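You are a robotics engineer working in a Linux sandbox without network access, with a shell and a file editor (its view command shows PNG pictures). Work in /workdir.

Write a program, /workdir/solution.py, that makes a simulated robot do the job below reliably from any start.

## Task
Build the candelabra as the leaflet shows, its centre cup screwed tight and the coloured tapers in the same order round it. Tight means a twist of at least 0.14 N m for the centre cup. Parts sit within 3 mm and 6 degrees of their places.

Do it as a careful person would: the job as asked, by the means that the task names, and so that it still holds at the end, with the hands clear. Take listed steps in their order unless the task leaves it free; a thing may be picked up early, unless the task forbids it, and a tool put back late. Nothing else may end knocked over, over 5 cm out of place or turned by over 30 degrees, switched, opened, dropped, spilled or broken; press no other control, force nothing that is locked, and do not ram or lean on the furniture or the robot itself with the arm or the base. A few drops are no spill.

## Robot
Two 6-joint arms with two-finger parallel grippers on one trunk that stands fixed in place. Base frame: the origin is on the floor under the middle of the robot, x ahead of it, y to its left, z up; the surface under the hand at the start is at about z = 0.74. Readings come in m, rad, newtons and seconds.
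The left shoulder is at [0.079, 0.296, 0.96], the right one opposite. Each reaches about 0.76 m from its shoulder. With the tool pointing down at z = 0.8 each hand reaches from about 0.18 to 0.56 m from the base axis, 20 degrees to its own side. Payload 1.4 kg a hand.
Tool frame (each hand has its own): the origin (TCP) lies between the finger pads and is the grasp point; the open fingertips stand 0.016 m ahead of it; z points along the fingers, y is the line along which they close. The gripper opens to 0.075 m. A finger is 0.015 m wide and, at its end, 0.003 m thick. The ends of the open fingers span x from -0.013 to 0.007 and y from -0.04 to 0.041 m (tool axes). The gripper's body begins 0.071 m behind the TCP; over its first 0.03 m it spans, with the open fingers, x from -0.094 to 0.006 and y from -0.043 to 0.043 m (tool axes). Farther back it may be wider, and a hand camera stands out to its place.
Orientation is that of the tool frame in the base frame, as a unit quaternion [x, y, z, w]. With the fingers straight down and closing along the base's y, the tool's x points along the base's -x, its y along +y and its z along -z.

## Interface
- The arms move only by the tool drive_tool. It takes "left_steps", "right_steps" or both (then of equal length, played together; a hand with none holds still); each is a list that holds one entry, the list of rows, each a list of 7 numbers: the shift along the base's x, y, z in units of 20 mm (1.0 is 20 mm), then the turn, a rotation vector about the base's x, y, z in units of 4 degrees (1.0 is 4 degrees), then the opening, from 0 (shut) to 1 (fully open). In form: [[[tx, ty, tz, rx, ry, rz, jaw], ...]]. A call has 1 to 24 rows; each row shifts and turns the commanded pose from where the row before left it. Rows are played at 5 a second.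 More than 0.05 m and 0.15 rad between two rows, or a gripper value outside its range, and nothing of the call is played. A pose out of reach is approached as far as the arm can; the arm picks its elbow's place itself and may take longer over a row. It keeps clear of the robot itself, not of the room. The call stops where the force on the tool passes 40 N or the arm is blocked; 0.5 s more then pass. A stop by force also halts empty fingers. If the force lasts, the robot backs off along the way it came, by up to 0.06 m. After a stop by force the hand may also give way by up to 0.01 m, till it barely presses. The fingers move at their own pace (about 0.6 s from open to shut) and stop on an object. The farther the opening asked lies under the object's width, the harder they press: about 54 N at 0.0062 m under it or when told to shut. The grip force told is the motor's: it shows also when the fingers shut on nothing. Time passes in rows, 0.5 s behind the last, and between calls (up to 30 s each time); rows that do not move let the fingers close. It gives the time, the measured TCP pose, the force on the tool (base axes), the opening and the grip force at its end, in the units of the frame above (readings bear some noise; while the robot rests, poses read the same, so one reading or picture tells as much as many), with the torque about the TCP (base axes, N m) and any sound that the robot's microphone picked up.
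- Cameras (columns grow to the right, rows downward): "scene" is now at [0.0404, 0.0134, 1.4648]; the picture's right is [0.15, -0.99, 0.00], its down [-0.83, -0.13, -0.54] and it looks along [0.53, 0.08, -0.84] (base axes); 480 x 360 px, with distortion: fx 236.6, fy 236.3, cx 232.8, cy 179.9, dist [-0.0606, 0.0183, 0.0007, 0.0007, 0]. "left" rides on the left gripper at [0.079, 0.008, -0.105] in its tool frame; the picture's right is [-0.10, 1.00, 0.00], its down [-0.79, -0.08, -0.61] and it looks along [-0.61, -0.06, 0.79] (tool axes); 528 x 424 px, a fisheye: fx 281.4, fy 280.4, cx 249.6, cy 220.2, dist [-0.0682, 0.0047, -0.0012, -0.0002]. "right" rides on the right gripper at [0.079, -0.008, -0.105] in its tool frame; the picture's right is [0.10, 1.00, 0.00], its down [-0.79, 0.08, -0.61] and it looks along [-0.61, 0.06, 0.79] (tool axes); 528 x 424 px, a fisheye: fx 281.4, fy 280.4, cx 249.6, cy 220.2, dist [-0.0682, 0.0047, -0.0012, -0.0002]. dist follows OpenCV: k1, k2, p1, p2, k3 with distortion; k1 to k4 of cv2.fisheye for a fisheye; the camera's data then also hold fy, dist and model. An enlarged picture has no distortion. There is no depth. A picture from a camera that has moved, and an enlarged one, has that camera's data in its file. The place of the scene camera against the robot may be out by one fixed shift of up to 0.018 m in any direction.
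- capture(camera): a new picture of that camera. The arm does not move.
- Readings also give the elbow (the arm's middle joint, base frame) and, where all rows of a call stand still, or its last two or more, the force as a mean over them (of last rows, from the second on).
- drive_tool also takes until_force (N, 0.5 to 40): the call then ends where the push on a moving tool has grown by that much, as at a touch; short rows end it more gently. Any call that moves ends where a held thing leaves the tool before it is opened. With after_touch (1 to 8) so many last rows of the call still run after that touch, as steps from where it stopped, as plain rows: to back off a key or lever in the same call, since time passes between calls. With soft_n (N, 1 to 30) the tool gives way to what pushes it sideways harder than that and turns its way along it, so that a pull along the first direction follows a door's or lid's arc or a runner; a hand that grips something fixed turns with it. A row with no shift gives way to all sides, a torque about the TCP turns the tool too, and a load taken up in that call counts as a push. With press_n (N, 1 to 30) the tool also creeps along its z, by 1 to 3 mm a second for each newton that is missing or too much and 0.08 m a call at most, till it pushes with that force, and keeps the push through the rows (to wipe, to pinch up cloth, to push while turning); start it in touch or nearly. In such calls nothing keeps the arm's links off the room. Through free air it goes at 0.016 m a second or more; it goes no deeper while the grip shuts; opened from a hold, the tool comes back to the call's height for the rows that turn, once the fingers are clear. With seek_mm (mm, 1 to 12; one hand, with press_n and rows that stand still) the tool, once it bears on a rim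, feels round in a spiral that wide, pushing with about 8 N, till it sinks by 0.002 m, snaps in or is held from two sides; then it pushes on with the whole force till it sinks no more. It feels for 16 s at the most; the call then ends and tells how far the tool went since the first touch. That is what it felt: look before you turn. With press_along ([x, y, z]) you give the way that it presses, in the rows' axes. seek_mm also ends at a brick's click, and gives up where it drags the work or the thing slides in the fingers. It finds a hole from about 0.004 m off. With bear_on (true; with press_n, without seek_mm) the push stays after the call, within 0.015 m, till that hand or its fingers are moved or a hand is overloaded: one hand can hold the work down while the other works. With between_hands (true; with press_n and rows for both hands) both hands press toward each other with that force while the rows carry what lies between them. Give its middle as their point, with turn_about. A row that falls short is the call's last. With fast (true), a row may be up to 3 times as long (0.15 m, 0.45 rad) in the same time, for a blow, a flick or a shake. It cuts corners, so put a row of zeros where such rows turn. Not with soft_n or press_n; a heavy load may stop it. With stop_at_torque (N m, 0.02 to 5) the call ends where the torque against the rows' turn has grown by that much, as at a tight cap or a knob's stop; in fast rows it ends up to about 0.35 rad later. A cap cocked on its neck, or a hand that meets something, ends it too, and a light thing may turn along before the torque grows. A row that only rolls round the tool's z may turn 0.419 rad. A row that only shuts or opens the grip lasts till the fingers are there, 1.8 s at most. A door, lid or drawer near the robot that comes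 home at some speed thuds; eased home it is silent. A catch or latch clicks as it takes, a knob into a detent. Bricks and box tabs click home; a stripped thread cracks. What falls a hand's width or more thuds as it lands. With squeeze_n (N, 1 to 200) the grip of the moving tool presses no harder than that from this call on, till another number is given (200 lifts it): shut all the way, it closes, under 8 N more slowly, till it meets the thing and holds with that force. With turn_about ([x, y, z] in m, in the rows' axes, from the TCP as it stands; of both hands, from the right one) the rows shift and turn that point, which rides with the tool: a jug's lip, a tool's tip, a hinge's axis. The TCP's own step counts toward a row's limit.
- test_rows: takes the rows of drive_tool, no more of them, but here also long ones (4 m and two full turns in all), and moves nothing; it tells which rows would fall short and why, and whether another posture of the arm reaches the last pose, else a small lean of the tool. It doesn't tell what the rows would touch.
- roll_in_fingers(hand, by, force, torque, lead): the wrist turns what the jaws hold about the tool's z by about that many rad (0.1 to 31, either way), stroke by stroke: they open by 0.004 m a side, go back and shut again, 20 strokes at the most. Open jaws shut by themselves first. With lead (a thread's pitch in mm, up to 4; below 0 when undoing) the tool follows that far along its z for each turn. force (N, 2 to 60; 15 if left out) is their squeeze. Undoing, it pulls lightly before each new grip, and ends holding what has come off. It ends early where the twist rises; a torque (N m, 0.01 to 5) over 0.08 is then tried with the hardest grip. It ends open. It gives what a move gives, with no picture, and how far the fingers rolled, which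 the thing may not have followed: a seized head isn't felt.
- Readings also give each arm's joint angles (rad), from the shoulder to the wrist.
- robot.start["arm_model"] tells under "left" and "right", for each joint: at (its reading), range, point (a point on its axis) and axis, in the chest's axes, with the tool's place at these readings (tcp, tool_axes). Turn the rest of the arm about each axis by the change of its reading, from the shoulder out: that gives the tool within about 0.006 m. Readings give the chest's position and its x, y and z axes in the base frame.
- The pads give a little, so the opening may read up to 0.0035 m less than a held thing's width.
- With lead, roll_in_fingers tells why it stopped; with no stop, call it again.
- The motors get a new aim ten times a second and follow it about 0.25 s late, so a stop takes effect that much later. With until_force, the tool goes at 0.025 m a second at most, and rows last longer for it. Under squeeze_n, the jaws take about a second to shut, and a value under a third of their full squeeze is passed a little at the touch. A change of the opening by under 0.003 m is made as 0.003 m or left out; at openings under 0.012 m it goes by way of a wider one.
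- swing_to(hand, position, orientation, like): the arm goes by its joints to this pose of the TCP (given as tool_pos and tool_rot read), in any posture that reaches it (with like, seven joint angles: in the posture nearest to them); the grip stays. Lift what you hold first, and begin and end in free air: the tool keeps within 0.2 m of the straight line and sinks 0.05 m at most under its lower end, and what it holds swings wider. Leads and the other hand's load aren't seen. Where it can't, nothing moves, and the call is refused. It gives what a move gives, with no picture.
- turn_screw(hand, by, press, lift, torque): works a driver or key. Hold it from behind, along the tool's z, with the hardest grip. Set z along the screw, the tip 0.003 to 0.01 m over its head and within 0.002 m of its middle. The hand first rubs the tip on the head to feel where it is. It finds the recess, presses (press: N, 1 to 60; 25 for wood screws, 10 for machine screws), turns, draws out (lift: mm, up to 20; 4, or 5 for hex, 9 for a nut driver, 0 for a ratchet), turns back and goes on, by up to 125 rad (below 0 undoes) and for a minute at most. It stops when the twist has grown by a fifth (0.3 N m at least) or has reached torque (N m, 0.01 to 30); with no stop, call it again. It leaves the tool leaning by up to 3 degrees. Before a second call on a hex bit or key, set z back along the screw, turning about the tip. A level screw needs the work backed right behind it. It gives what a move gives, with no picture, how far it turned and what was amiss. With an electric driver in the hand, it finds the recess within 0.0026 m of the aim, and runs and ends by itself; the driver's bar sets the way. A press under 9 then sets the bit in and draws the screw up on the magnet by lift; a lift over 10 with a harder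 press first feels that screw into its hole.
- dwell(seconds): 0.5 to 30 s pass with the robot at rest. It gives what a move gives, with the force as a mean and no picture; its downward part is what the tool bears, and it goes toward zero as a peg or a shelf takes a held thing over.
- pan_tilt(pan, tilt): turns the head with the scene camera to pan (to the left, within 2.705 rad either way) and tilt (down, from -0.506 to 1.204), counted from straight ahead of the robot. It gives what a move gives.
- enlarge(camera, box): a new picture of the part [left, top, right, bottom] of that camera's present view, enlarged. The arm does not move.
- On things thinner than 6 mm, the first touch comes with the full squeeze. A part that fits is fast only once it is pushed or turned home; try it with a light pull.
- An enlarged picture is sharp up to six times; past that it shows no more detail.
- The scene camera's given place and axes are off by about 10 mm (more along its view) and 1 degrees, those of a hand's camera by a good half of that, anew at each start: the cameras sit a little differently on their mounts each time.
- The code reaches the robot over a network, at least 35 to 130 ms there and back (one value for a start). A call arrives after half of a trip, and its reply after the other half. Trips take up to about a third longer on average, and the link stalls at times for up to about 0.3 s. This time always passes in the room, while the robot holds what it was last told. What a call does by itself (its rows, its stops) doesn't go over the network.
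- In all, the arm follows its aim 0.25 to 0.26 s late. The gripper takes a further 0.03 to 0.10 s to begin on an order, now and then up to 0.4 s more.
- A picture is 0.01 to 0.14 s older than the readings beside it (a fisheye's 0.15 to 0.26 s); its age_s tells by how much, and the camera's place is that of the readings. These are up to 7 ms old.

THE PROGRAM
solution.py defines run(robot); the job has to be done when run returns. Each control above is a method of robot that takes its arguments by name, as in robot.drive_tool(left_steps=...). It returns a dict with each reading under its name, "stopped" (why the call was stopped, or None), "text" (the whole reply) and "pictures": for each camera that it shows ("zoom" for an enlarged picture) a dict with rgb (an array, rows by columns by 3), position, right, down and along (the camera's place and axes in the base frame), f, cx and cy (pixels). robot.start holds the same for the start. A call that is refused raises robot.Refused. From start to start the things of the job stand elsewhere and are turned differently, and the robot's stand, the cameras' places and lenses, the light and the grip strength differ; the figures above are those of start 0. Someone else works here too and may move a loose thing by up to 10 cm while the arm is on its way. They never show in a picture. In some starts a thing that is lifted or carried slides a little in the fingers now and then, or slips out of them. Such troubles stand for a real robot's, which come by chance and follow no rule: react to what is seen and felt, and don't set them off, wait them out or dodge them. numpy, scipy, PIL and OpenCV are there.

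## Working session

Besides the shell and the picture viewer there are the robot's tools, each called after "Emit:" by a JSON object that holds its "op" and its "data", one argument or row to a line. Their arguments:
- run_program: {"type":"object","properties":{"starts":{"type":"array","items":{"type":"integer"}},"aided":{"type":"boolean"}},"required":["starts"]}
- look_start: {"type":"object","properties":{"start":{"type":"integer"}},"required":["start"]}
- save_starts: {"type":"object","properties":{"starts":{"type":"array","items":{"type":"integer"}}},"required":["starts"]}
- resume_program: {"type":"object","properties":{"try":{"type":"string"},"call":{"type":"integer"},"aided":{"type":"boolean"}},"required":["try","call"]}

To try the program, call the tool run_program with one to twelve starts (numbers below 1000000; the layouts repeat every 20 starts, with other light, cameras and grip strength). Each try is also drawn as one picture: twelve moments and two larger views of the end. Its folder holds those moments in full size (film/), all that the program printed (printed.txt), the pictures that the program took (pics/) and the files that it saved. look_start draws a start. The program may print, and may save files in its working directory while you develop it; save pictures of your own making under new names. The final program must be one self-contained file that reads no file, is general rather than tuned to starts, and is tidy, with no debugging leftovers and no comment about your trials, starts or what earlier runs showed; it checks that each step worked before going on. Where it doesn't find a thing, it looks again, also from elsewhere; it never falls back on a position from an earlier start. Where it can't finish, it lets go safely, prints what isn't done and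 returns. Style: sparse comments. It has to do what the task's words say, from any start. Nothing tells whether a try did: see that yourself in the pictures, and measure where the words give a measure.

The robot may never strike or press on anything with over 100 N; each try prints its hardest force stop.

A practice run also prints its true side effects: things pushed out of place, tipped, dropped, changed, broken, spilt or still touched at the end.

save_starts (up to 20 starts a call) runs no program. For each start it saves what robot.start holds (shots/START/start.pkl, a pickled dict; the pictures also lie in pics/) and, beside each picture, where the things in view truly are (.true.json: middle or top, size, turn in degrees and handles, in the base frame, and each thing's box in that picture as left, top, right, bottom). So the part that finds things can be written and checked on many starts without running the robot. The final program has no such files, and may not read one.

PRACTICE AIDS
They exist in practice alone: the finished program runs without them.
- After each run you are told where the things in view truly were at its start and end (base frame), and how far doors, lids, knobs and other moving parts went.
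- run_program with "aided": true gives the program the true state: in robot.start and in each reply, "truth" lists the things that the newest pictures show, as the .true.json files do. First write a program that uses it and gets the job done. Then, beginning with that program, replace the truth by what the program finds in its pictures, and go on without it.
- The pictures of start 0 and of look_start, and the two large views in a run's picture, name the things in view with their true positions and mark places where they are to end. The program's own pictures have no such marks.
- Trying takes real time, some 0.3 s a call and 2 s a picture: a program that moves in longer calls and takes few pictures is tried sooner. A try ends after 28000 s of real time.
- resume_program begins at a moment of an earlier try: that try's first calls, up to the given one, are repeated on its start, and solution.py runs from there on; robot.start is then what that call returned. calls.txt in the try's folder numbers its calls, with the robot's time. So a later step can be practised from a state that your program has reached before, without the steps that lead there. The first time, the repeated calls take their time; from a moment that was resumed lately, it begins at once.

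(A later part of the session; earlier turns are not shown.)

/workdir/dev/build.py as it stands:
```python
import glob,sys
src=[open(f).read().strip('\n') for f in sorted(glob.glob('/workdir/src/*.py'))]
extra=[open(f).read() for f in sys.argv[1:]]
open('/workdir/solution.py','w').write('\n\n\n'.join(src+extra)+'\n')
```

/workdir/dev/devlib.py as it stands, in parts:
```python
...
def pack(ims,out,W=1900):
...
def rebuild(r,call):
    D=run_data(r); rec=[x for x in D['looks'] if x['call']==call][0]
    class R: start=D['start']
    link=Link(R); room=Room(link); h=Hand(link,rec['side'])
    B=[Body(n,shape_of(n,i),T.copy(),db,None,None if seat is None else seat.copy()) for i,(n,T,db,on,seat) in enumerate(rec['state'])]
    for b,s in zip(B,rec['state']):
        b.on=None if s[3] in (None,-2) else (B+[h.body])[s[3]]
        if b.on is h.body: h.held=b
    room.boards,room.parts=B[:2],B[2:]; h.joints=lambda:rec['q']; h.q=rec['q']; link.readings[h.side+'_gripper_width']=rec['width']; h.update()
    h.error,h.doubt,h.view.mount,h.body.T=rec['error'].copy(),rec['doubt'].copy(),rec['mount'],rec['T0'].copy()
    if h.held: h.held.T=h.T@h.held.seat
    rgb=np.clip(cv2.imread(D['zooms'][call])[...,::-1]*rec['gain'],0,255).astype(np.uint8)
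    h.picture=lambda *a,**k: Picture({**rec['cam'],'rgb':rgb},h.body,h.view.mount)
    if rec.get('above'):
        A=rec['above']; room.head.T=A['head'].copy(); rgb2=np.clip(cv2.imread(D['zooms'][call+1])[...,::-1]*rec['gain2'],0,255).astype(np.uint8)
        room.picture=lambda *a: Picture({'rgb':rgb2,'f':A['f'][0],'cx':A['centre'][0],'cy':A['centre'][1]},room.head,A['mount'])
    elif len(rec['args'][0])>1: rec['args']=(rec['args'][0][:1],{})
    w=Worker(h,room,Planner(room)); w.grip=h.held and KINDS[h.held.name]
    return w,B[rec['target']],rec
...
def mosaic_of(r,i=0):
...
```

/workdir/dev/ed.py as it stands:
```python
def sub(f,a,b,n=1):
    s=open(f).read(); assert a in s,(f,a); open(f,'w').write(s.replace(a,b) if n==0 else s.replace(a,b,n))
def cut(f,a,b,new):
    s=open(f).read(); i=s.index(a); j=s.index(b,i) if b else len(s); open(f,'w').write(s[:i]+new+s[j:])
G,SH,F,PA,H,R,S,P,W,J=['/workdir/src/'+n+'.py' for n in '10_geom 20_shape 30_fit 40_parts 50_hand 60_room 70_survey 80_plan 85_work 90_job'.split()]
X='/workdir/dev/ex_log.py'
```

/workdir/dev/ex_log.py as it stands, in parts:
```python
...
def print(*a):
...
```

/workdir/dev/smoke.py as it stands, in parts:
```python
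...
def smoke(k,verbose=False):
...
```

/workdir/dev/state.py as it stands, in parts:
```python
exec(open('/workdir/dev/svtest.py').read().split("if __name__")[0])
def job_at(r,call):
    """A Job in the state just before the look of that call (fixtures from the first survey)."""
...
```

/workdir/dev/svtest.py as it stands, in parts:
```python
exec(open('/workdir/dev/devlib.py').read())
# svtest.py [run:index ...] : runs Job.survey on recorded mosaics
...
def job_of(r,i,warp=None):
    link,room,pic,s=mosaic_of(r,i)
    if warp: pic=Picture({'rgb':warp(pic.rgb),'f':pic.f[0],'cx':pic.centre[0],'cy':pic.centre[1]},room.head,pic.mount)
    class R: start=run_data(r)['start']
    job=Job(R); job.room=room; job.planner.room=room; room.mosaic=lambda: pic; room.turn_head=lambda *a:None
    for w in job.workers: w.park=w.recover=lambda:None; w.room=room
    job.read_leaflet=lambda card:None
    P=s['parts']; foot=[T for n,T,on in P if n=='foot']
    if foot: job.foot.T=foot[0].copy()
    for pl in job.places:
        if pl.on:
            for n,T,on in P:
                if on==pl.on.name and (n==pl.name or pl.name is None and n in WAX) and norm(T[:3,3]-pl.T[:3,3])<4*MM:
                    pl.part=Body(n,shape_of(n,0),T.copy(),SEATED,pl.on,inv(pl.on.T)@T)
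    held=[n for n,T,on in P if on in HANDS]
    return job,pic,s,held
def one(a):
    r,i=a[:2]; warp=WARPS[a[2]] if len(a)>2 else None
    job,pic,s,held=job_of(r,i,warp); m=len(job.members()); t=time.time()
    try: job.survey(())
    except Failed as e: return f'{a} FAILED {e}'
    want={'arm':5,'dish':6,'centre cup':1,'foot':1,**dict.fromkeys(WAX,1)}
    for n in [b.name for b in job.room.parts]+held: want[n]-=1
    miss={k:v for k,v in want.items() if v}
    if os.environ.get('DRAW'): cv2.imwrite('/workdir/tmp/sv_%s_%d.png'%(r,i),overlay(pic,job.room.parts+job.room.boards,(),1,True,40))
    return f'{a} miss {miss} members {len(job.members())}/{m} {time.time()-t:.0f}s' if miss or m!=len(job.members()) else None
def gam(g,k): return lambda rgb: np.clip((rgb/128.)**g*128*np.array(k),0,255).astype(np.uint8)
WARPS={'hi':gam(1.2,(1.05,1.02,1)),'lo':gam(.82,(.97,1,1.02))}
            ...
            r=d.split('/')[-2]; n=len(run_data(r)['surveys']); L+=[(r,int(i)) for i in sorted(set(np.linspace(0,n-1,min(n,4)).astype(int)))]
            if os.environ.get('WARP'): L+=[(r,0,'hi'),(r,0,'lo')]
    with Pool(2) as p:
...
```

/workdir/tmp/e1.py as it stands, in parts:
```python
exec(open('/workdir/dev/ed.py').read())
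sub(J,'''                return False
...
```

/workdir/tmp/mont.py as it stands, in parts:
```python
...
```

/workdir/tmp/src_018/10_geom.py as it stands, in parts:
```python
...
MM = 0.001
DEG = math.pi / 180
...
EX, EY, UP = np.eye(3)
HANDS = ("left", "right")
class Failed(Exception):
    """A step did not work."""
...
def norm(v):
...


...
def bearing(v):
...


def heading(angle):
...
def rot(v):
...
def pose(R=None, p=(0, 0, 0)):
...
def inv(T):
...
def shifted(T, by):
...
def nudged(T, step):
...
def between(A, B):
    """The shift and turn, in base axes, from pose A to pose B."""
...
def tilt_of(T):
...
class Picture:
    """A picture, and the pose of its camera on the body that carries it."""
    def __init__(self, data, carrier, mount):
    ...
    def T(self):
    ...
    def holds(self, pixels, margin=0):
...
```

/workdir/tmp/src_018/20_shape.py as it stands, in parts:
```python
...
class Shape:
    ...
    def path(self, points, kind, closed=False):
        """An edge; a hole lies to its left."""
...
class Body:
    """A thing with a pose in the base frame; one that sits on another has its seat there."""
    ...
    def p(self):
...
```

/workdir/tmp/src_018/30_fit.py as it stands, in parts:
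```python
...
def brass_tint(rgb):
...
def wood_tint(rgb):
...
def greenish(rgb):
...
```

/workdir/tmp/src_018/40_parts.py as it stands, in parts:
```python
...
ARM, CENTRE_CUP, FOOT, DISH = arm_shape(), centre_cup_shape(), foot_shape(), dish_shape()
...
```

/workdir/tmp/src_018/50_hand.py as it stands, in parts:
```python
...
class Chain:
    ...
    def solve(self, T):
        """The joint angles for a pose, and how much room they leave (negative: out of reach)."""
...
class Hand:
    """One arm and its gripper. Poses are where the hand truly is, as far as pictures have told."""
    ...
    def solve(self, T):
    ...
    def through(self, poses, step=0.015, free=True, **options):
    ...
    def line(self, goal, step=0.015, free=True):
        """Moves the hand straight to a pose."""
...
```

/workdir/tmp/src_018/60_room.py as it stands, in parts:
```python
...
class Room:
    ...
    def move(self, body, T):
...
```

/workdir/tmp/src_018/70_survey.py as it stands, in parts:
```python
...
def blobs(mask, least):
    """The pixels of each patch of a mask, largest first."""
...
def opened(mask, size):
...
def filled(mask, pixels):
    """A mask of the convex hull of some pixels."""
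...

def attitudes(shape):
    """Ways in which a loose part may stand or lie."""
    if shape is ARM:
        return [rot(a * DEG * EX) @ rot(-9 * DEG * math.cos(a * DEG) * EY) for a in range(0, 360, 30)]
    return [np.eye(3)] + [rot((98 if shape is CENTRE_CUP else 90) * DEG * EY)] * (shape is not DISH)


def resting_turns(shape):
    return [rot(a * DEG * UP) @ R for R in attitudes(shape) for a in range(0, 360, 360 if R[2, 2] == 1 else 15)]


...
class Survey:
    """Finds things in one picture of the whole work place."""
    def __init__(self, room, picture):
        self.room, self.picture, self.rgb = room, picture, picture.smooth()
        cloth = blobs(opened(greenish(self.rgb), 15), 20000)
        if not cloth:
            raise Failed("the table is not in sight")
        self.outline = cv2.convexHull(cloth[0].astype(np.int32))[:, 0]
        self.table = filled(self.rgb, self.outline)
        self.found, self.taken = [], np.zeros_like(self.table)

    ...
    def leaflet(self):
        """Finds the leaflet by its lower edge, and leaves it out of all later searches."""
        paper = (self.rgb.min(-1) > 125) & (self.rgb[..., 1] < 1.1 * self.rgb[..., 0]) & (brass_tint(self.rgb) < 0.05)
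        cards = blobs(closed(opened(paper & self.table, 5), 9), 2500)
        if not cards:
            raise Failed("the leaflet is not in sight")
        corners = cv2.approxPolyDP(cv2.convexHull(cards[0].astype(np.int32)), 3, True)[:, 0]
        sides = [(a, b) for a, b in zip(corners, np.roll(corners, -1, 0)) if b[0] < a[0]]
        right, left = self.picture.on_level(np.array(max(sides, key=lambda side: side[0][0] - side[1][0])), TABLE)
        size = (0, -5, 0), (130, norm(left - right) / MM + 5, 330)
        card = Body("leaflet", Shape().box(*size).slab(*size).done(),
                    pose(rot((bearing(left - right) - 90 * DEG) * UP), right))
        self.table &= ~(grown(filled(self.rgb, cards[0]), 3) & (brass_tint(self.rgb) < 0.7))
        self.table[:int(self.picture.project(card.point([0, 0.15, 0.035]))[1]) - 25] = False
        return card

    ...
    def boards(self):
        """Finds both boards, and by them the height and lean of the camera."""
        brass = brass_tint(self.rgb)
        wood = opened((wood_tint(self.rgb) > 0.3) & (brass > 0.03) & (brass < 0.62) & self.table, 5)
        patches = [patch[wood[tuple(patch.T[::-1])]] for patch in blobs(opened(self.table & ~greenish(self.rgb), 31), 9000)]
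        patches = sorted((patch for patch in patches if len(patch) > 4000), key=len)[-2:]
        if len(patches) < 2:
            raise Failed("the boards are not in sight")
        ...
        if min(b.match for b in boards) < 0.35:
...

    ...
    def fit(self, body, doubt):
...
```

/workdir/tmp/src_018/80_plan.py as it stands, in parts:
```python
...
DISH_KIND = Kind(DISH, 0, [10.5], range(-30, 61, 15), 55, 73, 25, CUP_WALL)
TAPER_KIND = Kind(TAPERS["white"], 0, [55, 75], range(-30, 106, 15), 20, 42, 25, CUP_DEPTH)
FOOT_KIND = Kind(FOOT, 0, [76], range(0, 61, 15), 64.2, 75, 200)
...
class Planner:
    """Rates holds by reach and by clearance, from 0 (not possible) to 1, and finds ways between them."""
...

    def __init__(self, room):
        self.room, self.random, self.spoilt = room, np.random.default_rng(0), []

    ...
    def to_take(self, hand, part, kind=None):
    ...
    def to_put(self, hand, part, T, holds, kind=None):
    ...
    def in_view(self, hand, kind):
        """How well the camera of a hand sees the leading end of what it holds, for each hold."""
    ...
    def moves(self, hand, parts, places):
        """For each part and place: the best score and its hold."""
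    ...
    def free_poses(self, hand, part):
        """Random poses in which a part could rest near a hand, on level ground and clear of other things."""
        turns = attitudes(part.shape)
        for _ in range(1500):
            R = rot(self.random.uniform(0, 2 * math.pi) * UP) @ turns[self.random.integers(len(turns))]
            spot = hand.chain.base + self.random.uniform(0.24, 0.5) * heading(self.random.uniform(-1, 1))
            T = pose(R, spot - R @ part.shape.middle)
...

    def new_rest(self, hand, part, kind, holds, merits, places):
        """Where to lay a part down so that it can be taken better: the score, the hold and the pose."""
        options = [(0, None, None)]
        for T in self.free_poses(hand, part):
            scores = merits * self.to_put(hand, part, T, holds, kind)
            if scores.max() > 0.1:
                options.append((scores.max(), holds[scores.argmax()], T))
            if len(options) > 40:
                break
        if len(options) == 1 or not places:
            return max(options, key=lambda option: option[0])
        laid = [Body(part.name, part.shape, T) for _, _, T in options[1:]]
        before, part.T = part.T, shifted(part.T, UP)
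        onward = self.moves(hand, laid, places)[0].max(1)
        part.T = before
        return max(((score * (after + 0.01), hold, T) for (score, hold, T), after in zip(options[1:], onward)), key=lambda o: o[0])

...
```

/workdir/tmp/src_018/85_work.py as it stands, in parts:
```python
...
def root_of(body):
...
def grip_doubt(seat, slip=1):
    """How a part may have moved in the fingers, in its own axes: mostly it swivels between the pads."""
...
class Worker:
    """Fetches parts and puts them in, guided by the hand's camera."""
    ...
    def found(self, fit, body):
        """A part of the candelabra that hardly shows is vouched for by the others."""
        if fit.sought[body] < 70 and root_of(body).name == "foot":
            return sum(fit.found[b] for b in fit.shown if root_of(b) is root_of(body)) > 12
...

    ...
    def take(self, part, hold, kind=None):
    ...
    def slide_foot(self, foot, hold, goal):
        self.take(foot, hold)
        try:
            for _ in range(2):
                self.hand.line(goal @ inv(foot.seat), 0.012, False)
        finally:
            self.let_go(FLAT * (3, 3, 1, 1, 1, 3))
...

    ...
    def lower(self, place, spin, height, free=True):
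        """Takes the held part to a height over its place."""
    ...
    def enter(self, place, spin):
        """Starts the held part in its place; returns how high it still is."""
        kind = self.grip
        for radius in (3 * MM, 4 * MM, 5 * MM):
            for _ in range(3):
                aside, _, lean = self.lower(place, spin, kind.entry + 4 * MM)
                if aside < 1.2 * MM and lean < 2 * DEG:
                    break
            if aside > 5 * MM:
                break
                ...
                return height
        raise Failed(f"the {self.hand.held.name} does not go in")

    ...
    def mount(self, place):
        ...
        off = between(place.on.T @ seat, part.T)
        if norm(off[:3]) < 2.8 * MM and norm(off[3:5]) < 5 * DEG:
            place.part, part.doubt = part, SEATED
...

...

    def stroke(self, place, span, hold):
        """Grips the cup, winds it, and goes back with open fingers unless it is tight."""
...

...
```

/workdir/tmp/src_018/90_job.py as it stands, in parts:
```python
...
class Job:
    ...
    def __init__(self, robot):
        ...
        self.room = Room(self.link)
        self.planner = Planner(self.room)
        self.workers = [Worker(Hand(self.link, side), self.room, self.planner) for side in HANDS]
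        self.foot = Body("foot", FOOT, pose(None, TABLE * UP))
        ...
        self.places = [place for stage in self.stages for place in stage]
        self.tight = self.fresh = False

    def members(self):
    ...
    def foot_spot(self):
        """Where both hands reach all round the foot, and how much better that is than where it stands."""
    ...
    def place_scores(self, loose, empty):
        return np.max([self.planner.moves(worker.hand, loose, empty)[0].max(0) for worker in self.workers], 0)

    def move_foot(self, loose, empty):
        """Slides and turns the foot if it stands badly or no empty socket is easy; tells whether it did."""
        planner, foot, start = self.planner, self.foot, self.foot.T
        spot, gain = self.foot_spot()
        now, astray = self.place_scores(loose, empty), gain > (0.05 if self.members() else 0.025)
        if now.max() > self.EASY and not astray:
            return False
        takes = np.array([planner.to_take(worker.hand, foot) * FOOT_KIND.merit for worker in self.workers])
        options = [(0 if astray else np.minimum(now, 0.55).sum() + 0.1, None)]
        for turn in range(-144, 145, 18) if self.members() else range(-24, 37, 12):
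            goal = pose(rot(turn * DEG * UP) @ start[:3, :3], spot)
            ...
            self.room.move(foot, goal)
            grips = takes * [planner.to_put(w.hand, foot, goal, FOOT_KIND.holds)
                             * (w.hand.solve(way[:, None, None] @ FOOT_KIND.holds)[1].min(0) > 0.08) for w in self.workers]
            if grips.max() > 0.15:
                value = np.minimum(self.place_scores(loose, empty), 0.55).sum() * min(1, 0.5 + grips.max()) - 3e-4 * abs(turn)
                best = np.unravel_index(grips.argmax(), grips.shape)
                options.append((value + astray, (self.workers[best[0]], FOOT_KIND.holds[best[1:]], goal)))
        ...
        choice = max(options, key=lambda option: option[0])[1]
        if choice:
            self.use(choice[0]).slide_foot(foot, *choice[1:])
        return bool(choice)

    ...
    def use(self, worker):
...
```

```bash
cd /workdir; python3 - <<'E'
exec(open('dev/ed.py').read())
# leaflet
sub(S,'''        paper = (self.rgb.min(-1) > 125) & (self.rgb[..., 1] < 1.1 * self.rgb[..., 0]) & (brass_tint(self.rgb) < 0.05)
''','''        red, green, least = self.rgb[..., 0], self.rgb[..., 1], self.rgb.min(-1)
        pale = red / (green + 1) + 0.25 * least / np.median(least[self.table]) > 1.2
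        paper = pale & (least > 115) & (brass_tint(self.rgb) < 0.05)
''')
# attitudes
cut(S,'def attitudes(shape)','def resting_turns','''def attitudes(shape, rolls=range(0, 360, 30)):
    """Ways in which a loose part may stand or lie; an arm rests on both its ends."""
    if shape is ARM:
        turns = [[rot(pitch * DEG * EY) @ rot(roll * DEG * EX) for pitch in range(-16, 17)] for roll in rolls]
        return [max(row, key=lambda R: ((shape.hull - shape.middle) @ R[2]).min()) for row in turns]
    return [np.eye(3)] + [rot((98 if shape is CENTRE_CUP else 90) * DEG * EY)] * (shape is not DISH)


''')
sub(P,'turns = attitudes(part.shape)','turns = attitudes(part.shape, (-90, -60, 60, 90))')
sub(P,'''    def __init__(self, room):
        self.room, self.random, self.spoilt = room, np.random.default_rng(0), []''','''    def __init__(self, room, hands):
        self.room, self.hands, self.random, self.spoilt = room, hands, np.random.default_rng(0), []''')
sub(P,'onward = self.moves(hand, laid, places)[0].max(1)','onward = np.max([self.moves(other, laid, places)[0] for other in self.hands], (0, 2))')
sub(J,'''        self.planner = Planner(self.room)
        self.workers = [Worker(Hand(self.link, side), self.room, self.planner) for side in HANDS]''','''        self.planner = Planner(self.room, [Hand(self.link, side) for side in HANDS])
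        self.workers = [Worker(hand, self.room, self.planner) for hand in self.planner.hands]''')
sub('/workdir/dev/devlib.py','Planner(room))','Planner(room,[h]))')
# foot
sub(J,'''        self.tight = self.fresh = False
''','''        self.tight, self.fresh, self.slides = False, False, 0
''')
cut(J,'    def move_foot(self','        for turn in range(-144','''    def move_foot(self, loose, empty):
        """Slides and turns the foot if it stands badly or an empty socket is hard to reach; tells whether it did."""
        planner, foot, start = self.planner, self.foot, self.foot.T
        spot, gain = self.foot_spot()
        now, astray = self.place_scores(loose, empty), gain > (0.05 if self.members() else 0.025) * (1 + 2 * self.slides)
        if now.min() > self.EASY and not astray:
            return False
        takes = np.array([planner.to_take(worker.hand, foot) * FOOT_KIND.merit for worker in self.workers])
        options = [(0 if astray else np.minimum(now, 0.55).sum() + 0.1 * (1 + self.slides), None)]
''')
sub(J,'''            grips = takes * [planner.to_put(w.hand, foot, goal, FOOT_KIND.holds)
                             * (w.hand.solve(way[:, None, None] @ FOOT_KIND.holds)[1].min(0) > 0.08) for w in self.workers]
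            if grips.max() > 0.15:
                value = np.minimum(self.place_scores(loose, empty), 0.55).sum() * min(1, 0.5 + grips.max()) - 3e-4 * abs(turn)
''','''            grips = np.sqrt(takes * [planner.to_put(hand, foot, goal, FOOT_KIND.holds)
                                     * (hand.solve(way[:, None, None] @ FOOT_KIND.holds)[1].min(0) > 0.08) for hand in planner.hands])
            if grips.max() > 0.15:
                value = np.minimum(self.place_scores(loose, empty), 0.55).sum() - 0.15 * (1 - grips.max()) - 3e-4 * abs(turn)
''')
sub(J,'''        if choice:
            self.use(choice[0]).slide_foot(foot, *choice[1:])
        return bool(choice)''','''        self.slides = self.slides + 1 if choice else 0
        if choice:
            self.use(choice[0]).slide_foot(foot, *choice[1:])
        return bool(choice)''')
sub(J,'''        return np.max([self.planner.moves(worker.hand, loose, empty)[0].max(0) for worker in self.workers], 0)''','''        return np.max([self.planner.moves(hand, loose, empty)[0] for hand in self.planner.hands], (0, 1))''')
sub(W,'''        self.take(foot, hold)
        try:
            for _ in range(2):
                self.hand.line(goal @ inv(foot.seat), 0.012, False)
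''','''        """Slides the foot by its hub, pulling upward a little so that its friction does not tip it."""
        self.take(foot, hold)
        way = between(foot.T, goal)
        poses = [shifted(nudged(foot.T, way * share), 12 * MM * UP) for share in np.linspace(0, 1, 16)]
        try:
            self.hand.through(np.array(poses + [goal]) @ inv(foot.seat), 0.012, False)
''')
# held taper
sub(W,'''        kind = self.grip
        for radius in (3 * MM, 4 * MM, 5 * MM):
            for _ in range(3):
                aside, _, lean = self.lower(place, spin, kind.entry + 4 * MM)
                if aside < 1.2 * MM and lean < 2 * DEG:
                    break
''','''        kind, part = self.grip, self.hand.held
        for radius in (3 * MM, 4 * MM, 5 * MM):
            # A taper's end is easily taken for the rim of its cup, so the last clear look at it is trusted.
            part.doubt = grip_doubt(part.seat, 0.3 if kind is TAPER_KIND else 1)
            for _ in range(3):
                aside, _, lean = self.lower(place, spin, kind.entry + 4 * MM)
                if aside < 1.2 * MM and lean < 2 * DEG:
                    break
            part.doubt = grip_doubt(part.seat)
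''')
sub(W,'''raise Failed(f"the {self.hand.held.name} does not go in")''','''raise Failed(f"the {part.name} does not go in")''')
sub(W,'''        """A part of the candelabra that hardly shows is vouched for by the others."""
        if fit.sought[body] < 70 and root_of(body).name == "foot":''','''        """A part of the candelabra or on a board that hardly shows is vouched for by the others there."""
        if fit.sought[body] < 70 and root_of(body).name in ("foot", "board"):''')
sub(W,'''        if norm(off[:3]) < 2.8 * MM and norm(off[3:5]) < 5 * DEG:''','''        if math.hypot(*off[:2], max(off[2], 0)) < 2.8 * MM and norm(off[3:5]) < 5 * DEG:''')
sub('/workdir/dev/svtest.py',"WARPS={","WARPS={'red':gam(1,(1.05,1,.98)),'cyan':gam(1,(.95,1,1.02)),")
sub('/workdir/dev/svtest.py',"L+=[(r,0,'hi'),(r,0,'lo')]","L+=[(r,0,w) for w in WARPS]")
sub('/workdir/dev/svtest.py',"    job.read_leaflet=lambda card:None\n","    job.read_leaflet=lambda card:setattr(job,'card',card)\n")
sub('/workdir/dev/svtest.py',"    if os.environ.get('DRAW')","""    if warp or not i:
        c=job.card; ref=json.load(open('/workdir/tmp/cards.json')).get(str(int(r.split('start')[1])%20)) if os.path.exists('/workdir/tmp/cards.json') else None
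        if not ref: print('CARD',a,c.p.round(3),round(bearing(c.T[:3,0])/DEG),c.shape.hull[:,1].max().round(3))
        elif norm(c.p[:2]-ref)>.035: miss['card']=c.p.round(2)
    if os.environ.get('DRAW')""")
E
cat > tmp/t1.py <<'E'
exec(open('/workdir/dev/state.py').read())
def att(R): return (round(math.atan2(R[2,1],R[2,2])/DEG),round(math.asin(R[2,0])/DEG))
print([att(R) for R in attitudes(ARM)])
cards={}
for d in sorted(glob.glob('/workdir/runs/01[68]*/looks.pkl')):
    r=d.split('/')[-2]; out=[]
    for w in [None]+list(WARPS.values()):
        link,room,pic,s=mosaic_of(r,0)
        if w: pic=Picture({'rgb':w(pic.rgb),'f':pic.f[0],'cx':pic.centre[0],'cy':pic.centre[1]},room.head,pic.mount)
        c=Survey(room,pic).leaflet(); out.append(np.r_[c.p[:2]/MM,bearing(c.T[:3,0])/DEG,c.shape.hull[:,1].max()/MM])
    cards[int(r.split('start')[1])%20]=(out[0][:2]*MM).tolist(); print(r[-2:],out[0].round(),np.ptp(out,axis=0).round())
json.dump(cards,open('/workdir/tmp/cards.json','w'))
E
python3 tmp/t1.py
```

```text
[(0, -10), (30, -10), (60, -6), (90, 8), (120, 15), (150, 16), (180, 16), (-150, 16), (-120, 15), (-90, 8), (-60, -6), (-30, -10)]
20 [716. 145.   9. 430.] [2. 0. 0. 3.]
21 [706. -18.  -8. 442.] [0. 1. 1. 5.]
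22 [717. 100.  -0. 424.] [2. 0. 0. 2.]
23 [790.  18.  16. 434.] [2. 1. 0. 4.]
29 [685. 116.  -1. 429.] [3. 0. 0. 5.]
33 [676. 159.  -9. 433.] [0. 3. 0. 6.]
34 [685.  63. -11. 439.] [  0.   1.   1. 198.]
36 [719. 202.  -3. 429.] [366. 447.   3. 177.]
40 [692. 137.  10. 426.] [0. 0. 0. 1.]
41 [696. -25.  -8. 438.] [ 2.  0.  1. 32.]
42 [726. 138.  -0. 442.] [2. 1. 0. 5.]
43 [761.  -0.  13. 429.] [2. 1. 0. 2.]
44 [773.  31.   8. 428.] [2. 0. 0. 2.]
45 [617. 235.  -3. 420.] [ 2. 14.  0. 13.]
46 [731. 164.   9. 437.] [0. 0. 0. 1.]
47 [647.  62.  -4. 431.] [ 2. 32.  1. 34.]
48 [676.  44.   1. 440.] [2. 0. 0. 1.]
49 [723. 132.  -3. 433.] [ 3. 10.  0. 11.]
50 [677.  73. -14. 442.] [ 1.  9.  1. 12.]
51 [804.  71.  13. 427.] [2. 1. 0. 2.]
```

```bash
cd /workdir; sed -i 's/for pitch in range(-16, 17)\]/for pitch in range(-24, 13)]/' src/70_survey.py; cat > tmp/t1.py <<'E'
exec(open('/workdir/dev/state.py').read())
def att(R): return (round(math.atan2(R[2,1],R[2,2])/DEG),round(math.asin(R[2,0])/DEG))
print([att(R) for R in attitudes(ARM)])
ims=[]
for r,wn in (('016_start36','red'),('016_start36','hi'),('016_start34','red'),('016_start20','lo'),('016_start23','lo'),('016_start36','lo')):
    link,room,pic,s=mosaic_of(r,0); w=WARPS[wn]
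    pic=Picture({'rgb':w(pic.rgb),'f':pic.f[0],'cx':pic.centre[0],'cy':pic.centre[1]},room.head,pic.mount); sv=Survey(room,pic); rgb=sv.rgb
    red, green, least = rgb[..., 0], rgb[..., 1], rgb.min(-1)
    paper=(red / (green + 1) + 0.25 * least / np.median(least[sv.table]) > 1.2)&(least > 115) & (brass_tint(rgb) < 0.05)&sv.table
    im=pic.rgb[...,::-1].copy()
    if wn=='lo': im[~greenish(rgb)&sv.table&(wood_tint(rgb)>.3)&(brass_tint(rgb)>.03)&(brass_tint(rgb)<.62)]=(255,0,0); im[opened(brass_tint(rgb)>.62,3)]=(0,0,255)
    else: im[paper]=(255,0,255)
    cv2.polylines(im,[sv.outline],True,(0,0,255),2); ims.append(cv2.resize(im,None,fx=.5,fy=.5))
pack(ims,'/workdir/tmp/a.png',1500)
E
python3 tmp/t1.py
```

```text
[(0, -10), (30, -10), (60, -6), (90, 8), (120, 15), (150, 21), (180, 24), (-150, 21), (-120, 15), (-90, 8), (-60, -6), (-30, -10)]
```

View /workdir/tmp/a.png

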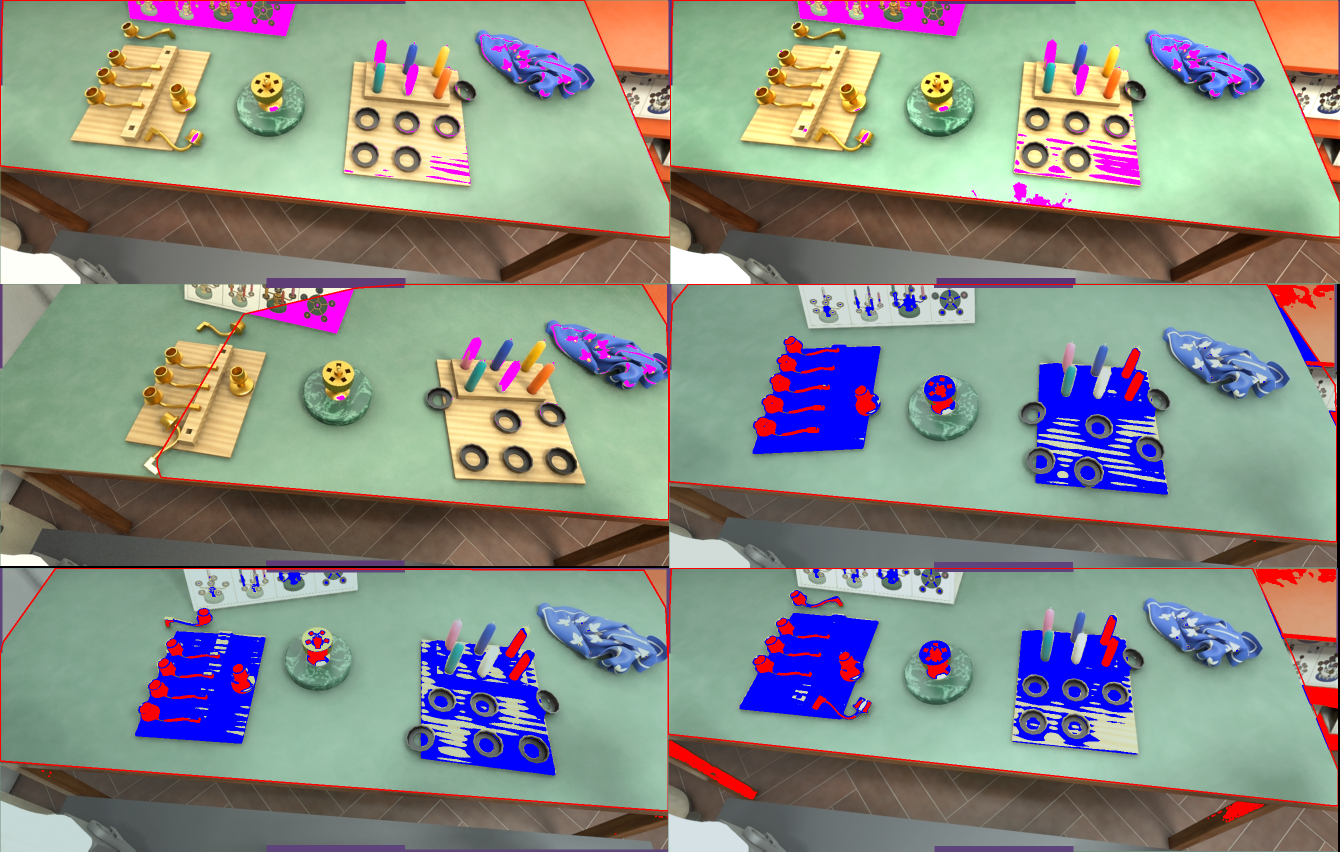

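```bash
cd /workdir; python3 - <<'E'
exec(open('dev/ed.py').read())
sub(S,'''        cloth = blobs(opened(greenish(self.rgb), 15), 20000)
        if not cloth:
            raise Failed("the table is not in sight")
        self.outline = cv2.convexHull(cloth[0].astype(np.int32))[:, 0]
''','''        self.bare = greenish(self.rgb) & (self.rgb[..., 1] > 1.1 * self.rgb[..., 0])
        patches = blobs(opened(self.bare, 15), 20000)
        if not patches:
            raise Failed("the table is not in sight")
        self.outline = cv2.convexHull(np.vstack(patches).astype(np.int32))[:, 0]
''')
sub(S,'''        corners = cv2.approxPolyDP(cv2.convexHull(cards[0].astype(np.int32)), 3, True)[:, 0]''','''        sheet = min(cards, key=lambda card: card[:, 1].min() // 20)
        corners = cv2.approxPolyDP(cv2.convexHull(sheet.astype(np.int32)), 3, True)[:, 0]''')
sub(S,'filled(self.rgb, cards[0])','filled(self.rgb, sheet)')
sub(S,'(wood_tint(self.rgb) > 0.3) & (brass > 0.03)','(wood_tint(self.rgb) > 0.15) & (brass > 0.03)')
sub(S,'blobs(opened(self.table & ~greenish(self.rgb), 31), 9000)','blobs(opened(self.table & ~self.bare, 31), 9000)')
E
time WARP=1 timeout 570 python3 dev/svtest.py 016 018 2>&1 | cut -c1-150
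```

```text
149 surveys
('016_start21', 70) miss {'arm': 1} members 4/4 4s
('016_start22', 0) miss {'card': array([0.71, 0.1 , 0.74])} members 0/0 5s
('016_start22', 3) miss {'white': -1} members 12/12 4s
('016_start22', 7) miss {'white': -1} members 12/12 10s
('016_start22', 0, 'red') miss {'card': array([0.71, 0.1 , 0.74])} members 0/0 5s
('016_start22', 0, 'cyan') miss {'card': array([0.71, 0.1 , 0.74])} members 0/0 5s
('016_start22', 0, 'hi') miss {'card': array([0.71, 0.1 , 0.74])} members 0/0 5s
('016_start22', 0, 'lo') miss {'card': array([0.71, 0.1 , 0.74])} members 0/0 5s
('016_start23', 0, 'lo') miss {'orange': 1, 'yellow': 1} members 0/0 8s
('016_start29', 0) miss {'card': array([0.68, 0.11, 0.74])} members 0/0 5s
('016_start29', 0, 'red') miss {'card': array([0.68, 0.11, 0.74])} members 0/0 4s
('016_start29', 0, 'cyan') miss {'card': array([0.68, 0.11, 0.74])} members 0/0 4s
('016_start29', 0, 'hi') miss {'card': array([0.68, 0.11, 0.74])} members 0/0 4s
('016_start29', 0, 'lo') miss {'card': array([0.68, 0.11, 0.74])} members 0/0 4s
('016_start33', 0) miss {'card': array([0.64, 0.16, 0.74])} members 0/0 5s
('016_start33', 8) miss {'white': -1} members 12/12 6s
('016_start33', 0, 'red') miss {'card': array([0.64, 0.16, 0.74])} members 0/0 5s
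('016_start33', 0, 'cyan') miss {'card': array([0.64, 0.15, 0.74])} members 0/0 5s
('016_start33', 0, 'hi') miss {'card': array([0.64, 0.16, 0.74])} members 0/0 5s
('016_start33', 0, 'lo') miss {'card': array([0.64, 0.15, 0.74])} members 0/0 5s
('016_start34', 0, 'lo') miss {'arm': 1} members 0/0 5s
('018_start43', 1) miss {'arm': -1} members 1/1 6s
('018_start49', 0) miss {'card': array([0.69, 0.12, 0.74])} members 0/0 5s
('018_start49', 0, 'red') miss {'card': array([0.69, 0.11, 0.74])} members 0/0 5s
('018_start49', 0, 'cyan') miss {'card': array([0.69, 0.11, 0.74])} members 0/0 5s
('018_start49', 0, 'hi') miss {'card': array([0.69, 0.12, 0.74])} members 0/0 5s
('018_start49', 0, 'lo') miss {'card': array([0.69, 0.11, 0.74])} members 0/0 4s
real	5m25.973s
user	10m41.472s
sys	0m1.226s
```

```bash
cd /workdir; cat > tmp/t1.py <<'E'
exec(open('/workdir/dev/state.py').read())
for r,cs in (('018_start41',(163,222,254,293,328)),('018_start46',(40,80,120,156,188))):
  for c in cs:
    job,rec=job_at(r,c)
    for w in job.workers: w.park=lambda:None; w.slide_foot=lambda foot,hold,goal,w=w: (print('    slide',w.hand.side,(between(foot.T,goal)/np.repeat([MM,DEG],3)).round(),'lean',round(180-tilt_of(hold)/DEG),job.planner.to_take(w.hand,foot).max().round(2)),job.room.move(foot,goal))
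    loose=[b for b in job.room.parts if b.name=='arm' and not b in job.members()]; empty=[p for p in job.arms if not p.part]
    if any(w.hand.held for w in job.workers): print('held'); continue
    t=time.time(); print(r[-2:],c,job.place_scores(loose,empty).round(2)); m=job.move_foot(loose,empty); print('    ->',m,job.place_scores(loose,empty).round(2),'%.0fs'%(time.time()-t))
E
python3 tmp/t1.py & timeout 500 python3 dev/smoke.py 4 13 17 2>&1 | cut -c1-330; wait
```

```text
41 163 [0.98 1.   0.77 0.28 0.1 ]
    slide left [-18.  12.   0.   0.   0.   0.] lean 30 1.0
    -> True [1.   1.   0.82 0.34 0.18] 7s
41 222 [1.   0.79 0.32 0.05]
    slide left [-16.  15.   0.  -0.  -0. -72.] lean 30 1.0
    -> True [1.   1.   0.85 0.32] 14s
41 254 [1.   0.86 0.06]
    slide right [-17.  14.   0.   0.   0.  72.] lean 15 1.0
    -> True [0.91 0.54 1.  ] 11s
41 293 [0.87 0.06]
    slide left [-17.  17.  -0.   0.   0.  72.] lean 15 0.84
    -> True [0.59 1.  ] 8s
41 328 [0.01]
    slide left [-17.  14.  -0.   0.  -0.  36.] lean 15 0.2
    -> True [0.61] 5s
held
held
46 120 [1.   0.52 0.35]
    slide left [ -9.  -3.   0.   0.  -0. -90.] lean 30 0.99
    -> True [1.   1.   0.82] 10s
46 156 [1.   0.86]
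    -> False [1.   0.86] 1s
46 188 [0.]
    slide left [-11.  -3.   0.  -0.  -0. -36.] lean 0 0.35
    -> True [0.64] 5s
4 110s sim 1051 calls 550 [0.39   0.1002] F-24 La2:10 F-144 La2:10 La2:10 F126 La4:10 * La2:8 Lc3:10 Rd3:10 Rd3:10 Rd0:9 Rd3:7 Ld4:3 * * * * * * Ld2:1 Rw4:10 Rb6:8 Rt4:10 Rp3:10 Ry3:10 Ro3:10  ['The candelabra is built.'] [3.6 4.  2.9]
13 70s sim 799 calls 433 [0.3301 0.14  ] F0 La3:10 La2:10 La1:10 La0:8 * ~La4:10 Lc3:10 Rd3:6 Rd3:8 Rd2:9 Rd0:9 Ld2:7 Ld4:4 Lw6:9 Ry4:10 Rt6:9 Rb4:10 Ro3:10 Rp3:10  ['The candelabra is built.'] [3.3 3.  1.6]
17 76s sim 834 calls 448 [0.34 0.04] F-24 La3:9 La2:10 La2:10 F126 La3:10 * ~La3:6 Lc3:10 Rd3:10 Rd3:7 Rd2:9 Rd2:8 Rd2:8 Rd0:9 Rw3:10 Rt4:10 Rb4:10 Ry3:10 Rp3:10 Ro3:10  ['The candelabra is built.'] [3.1 4.  1.7]
```

```bash
cd /workdir; cat > tmp/t1.py <<'E'
import sys; sys.argv=sys.argv[:1]
exec(open('/workdir/dev/smoke.py').read().split("if __name__")[0])
_sl=Job.shift_loose; n=[0]; P=print
def sl(self,loose,empty):
    if loose[0].name=='dish':
        pl=self.planner; K=DISH_KIND
        P('foot',self.foot.p,'place',[e.T[:3,3].round(3) for e in empty],'dish',loose[0].p.round(3))
        for h in pl.hands:
            put=pl.to_put(h,loose[0],empty[0].T,K.holds); P(h.side,'put',put.max(1).round(2),'view',pl.in_view(h,K).max(1).round(2),'take',pl.to_take(h,loose[0]).max(1).round(2))
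        n[0]+=1
        if n[0]>2: sys.exit()
    return _sl(self,loose,empty)
Job.shift_loose=sl
smoke(4)
E
python3 tmp/t1.py
```

```text
foot [0.39   0.1002 0.74  ] place [array([0.372, 0.207, 0.853])] dish [ 0.579 -0.351  0.747]
left put [1. 1. 1. 1. 1. 1. 1.] view [1.   1.   1.   1.   1.   0.57 0.3 ] take [0. 0. 0. 0. 0. 0. 0.]
right put [0.   0.   0.   0.   0.   0.46 0.  ] view [1.   1.   1.   1.   1.   0.59 0.3 ] take [0.   0.   0.   0.   0.19 0.   0.  ]
foot [0.39   0.1002 0.74  ] place [array([0.372, 0.207, 0.853])] dish [ 0.444 -0.208  0.745]
left put [1. 1. 1. 1. 1. 1. 1.] view [1.   1.   1.   1.   1.   0.57 0.3 ] take [0. 0. 0. 0. 0. 0. 0.]
right put [0.   0.   0.   0.   0.   0.46 0.  ] view [1.   1.   1.   1.   1.   0.59 0.3 ] take [0.   0.17 0.54 0.18 0.   0.   0.  ]
foot [0.39   0.1002 0.74  ] place [array([0.372, 0.207, 0.853])] dish [ 0.434 -0.168  0.745]
left put [1. 1. 1. 1. 1. 1. 1.] view [1.   1.   1.   1.   1.   0.57 0.3 ] take [0. 0. 0. 0. 0. 0. 0.]
right put [0.   0.   0.   0.   0.   0.46 0.  ] view [1.   1.   1.   1.   1.   0.59 0.3 ] take [0.   0.16 0.53 0.16 0.   0.   0.  ]
```

```bash
cd /workdir; python3 - <<'E'
exec(open('dev/ed.py').read())
cut(P,'    def new_rest(','    def stroke(','''    def new_rest(self, hand, part, kind, holds, merits, places):
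        """Where to lay a part down so that it can be taken better: the score, the hold and the pose."""
        rated = [(merits * self.to_put(hand, part, T, holds, kind), T) for T in self.free_poses(hand, part)]
        options = [(scores.max(), holds[scores.argmax()], T) for scores, T in rated if scores.max() > 0.1]
        # Near the robot's midline the other hand reaches it too.
        options = options[:30] + sorted(options[30:], key=lambda option: abs(option[2][1, 3]))[:20]
        if options and places:
            laid = [Body(part.name, part.shape, T) for _, _, T in options]
            before, part.T = part.T, shifted(part.T, UP)
            onward = np.max([self.moves(other, laid, places)[0] for other in self.hands], (0, 2))
            part.T = before
            options = [(score * (after + 0.01), hold, T) for (score, hold, T), after in zip(options, onward)]
        return max(options, key=lambda option: option[0], default=(0, None, None))

''')
sub(P,'for _ in range(1500):','for _ in range(1200):')
sub(P,'self.random.uniform(0.24, 0.5) * heading(self.random.uniform(-1, 1))','self.random.uniform(0.24, 0.54) * heading(self.random.uniform(-1.1, 1.1))')
E
(timeout 550 python3 dev/smoke.py 4 14 19 2>&1 | cut -c1-330) & timeout 550 python3 dev/smoke.py 2 3 5 8 2>&1 | cut -c1-330; wait
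```

```text
2 64s sim 763 calls 417 [0.3901 0.0701] F12 La2:5 La4:10 La2:10 La1:5 La2:10 Lc3:10 Rd3:6 Rd4:5 Rd3:7 Rd3:7 Rd0:9 Rd2:9 Rw3:10 Rt6:9 Rb4:10 Ry3:10 Rp5:10 Ro3:10  ['The candelabra is built.'] [1.7 4.  2.6]
3 68s sim 763 calls 416 [0.35 0.06] F12 La4:10 La0:7 La2:10 La4:7 La1:10 Lc3:10 Rd4:6 Rd3:10 Rd3:7 Rd2:9 Rd2:8 Rd0:10 Rw3:10 Ro6:9 Ry3:10 Rp3:10 Rt3:10 Rb3:10  ['The candelabra is built.'] [2.5 4.  2.3]
5 75s sim 788 calls 424 [0.34   0.1601] F0 La5:4 La2:10 La3:5 La1:6 La2:8 Lc3:10 Ld0:5 Rd3:10 Rd3:7 Rd2:9 Ld3:8 Ld3:6 Lw4:10 Rb4:10 Ro6:9 Ry3:10 Rt3:10 Lp4:10  ['The candelabra is built.'] [4.1 3.  2.3]
8 54s sim 772 calls 419 [0.3302 0.06  ] F-12 La5:9 La3:10 La1:6 La2:10 La1:10 Lc3:10 Rd3:10 Rd3:6 Rd2:9 Rd2:9 Rd2:9 Rd2:8 Rw3:10 Rt4:10 Ry3:10 Rb3:10 Ro3:10 Rp3:10  ['The candelabra is built.'] [2.1 4.  2.4]
4 161s sim 955 calls 503 [0.39   0.1002] F-24 La2:10 F-144 La2:10 La2:10 F126 La4:10 * La3:9 Lc3:10 Rd3:10 Rd3:10 Rd0:9 Rd3:7 Ld4:3 * * * Ld2:1 Rw4:10 Rb6:8 Rt4:10 Rp3:10 Ry3:10 Ro3:10  ['The candelabra is built.'] [6.5 4.  2. ]
14 87s sim 828 calls 445 [0.38 0.06] F24 La2:10 La2:10 La5:9 La1:9 * ~* ~La4:9 Lc3:10 Rd3:6 Rd4:4 Rd2:8 Rd3:7 Rd2:10 Rd0:10 Rw3:10 Rt4:10 Ry4:9 Rb3:10 Ro3:10 Rp3:10  ['The candelabra is built.'] [2.9 4.  1.8]
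19 66s sim 796 calls 432 [0.3998 0.0896] F-12 La4:5 La2:10 La1:5 La2:10 F-36 La3:10 Lc3:10 Rd3:7 Rd3:3 Rd2:10 Rd0:9 Rd4:2 Rd4:1 Rw4:10 Rt6:9 Rb4:10 Ry3:10 Rp4:10 Ro3:10  ['The candelabra is built.'] [2.3 4.  2.4]
```

```bash
cd /workdir; python3 dev/build.py dev/ex_log.py
```

```text
(no output)
```

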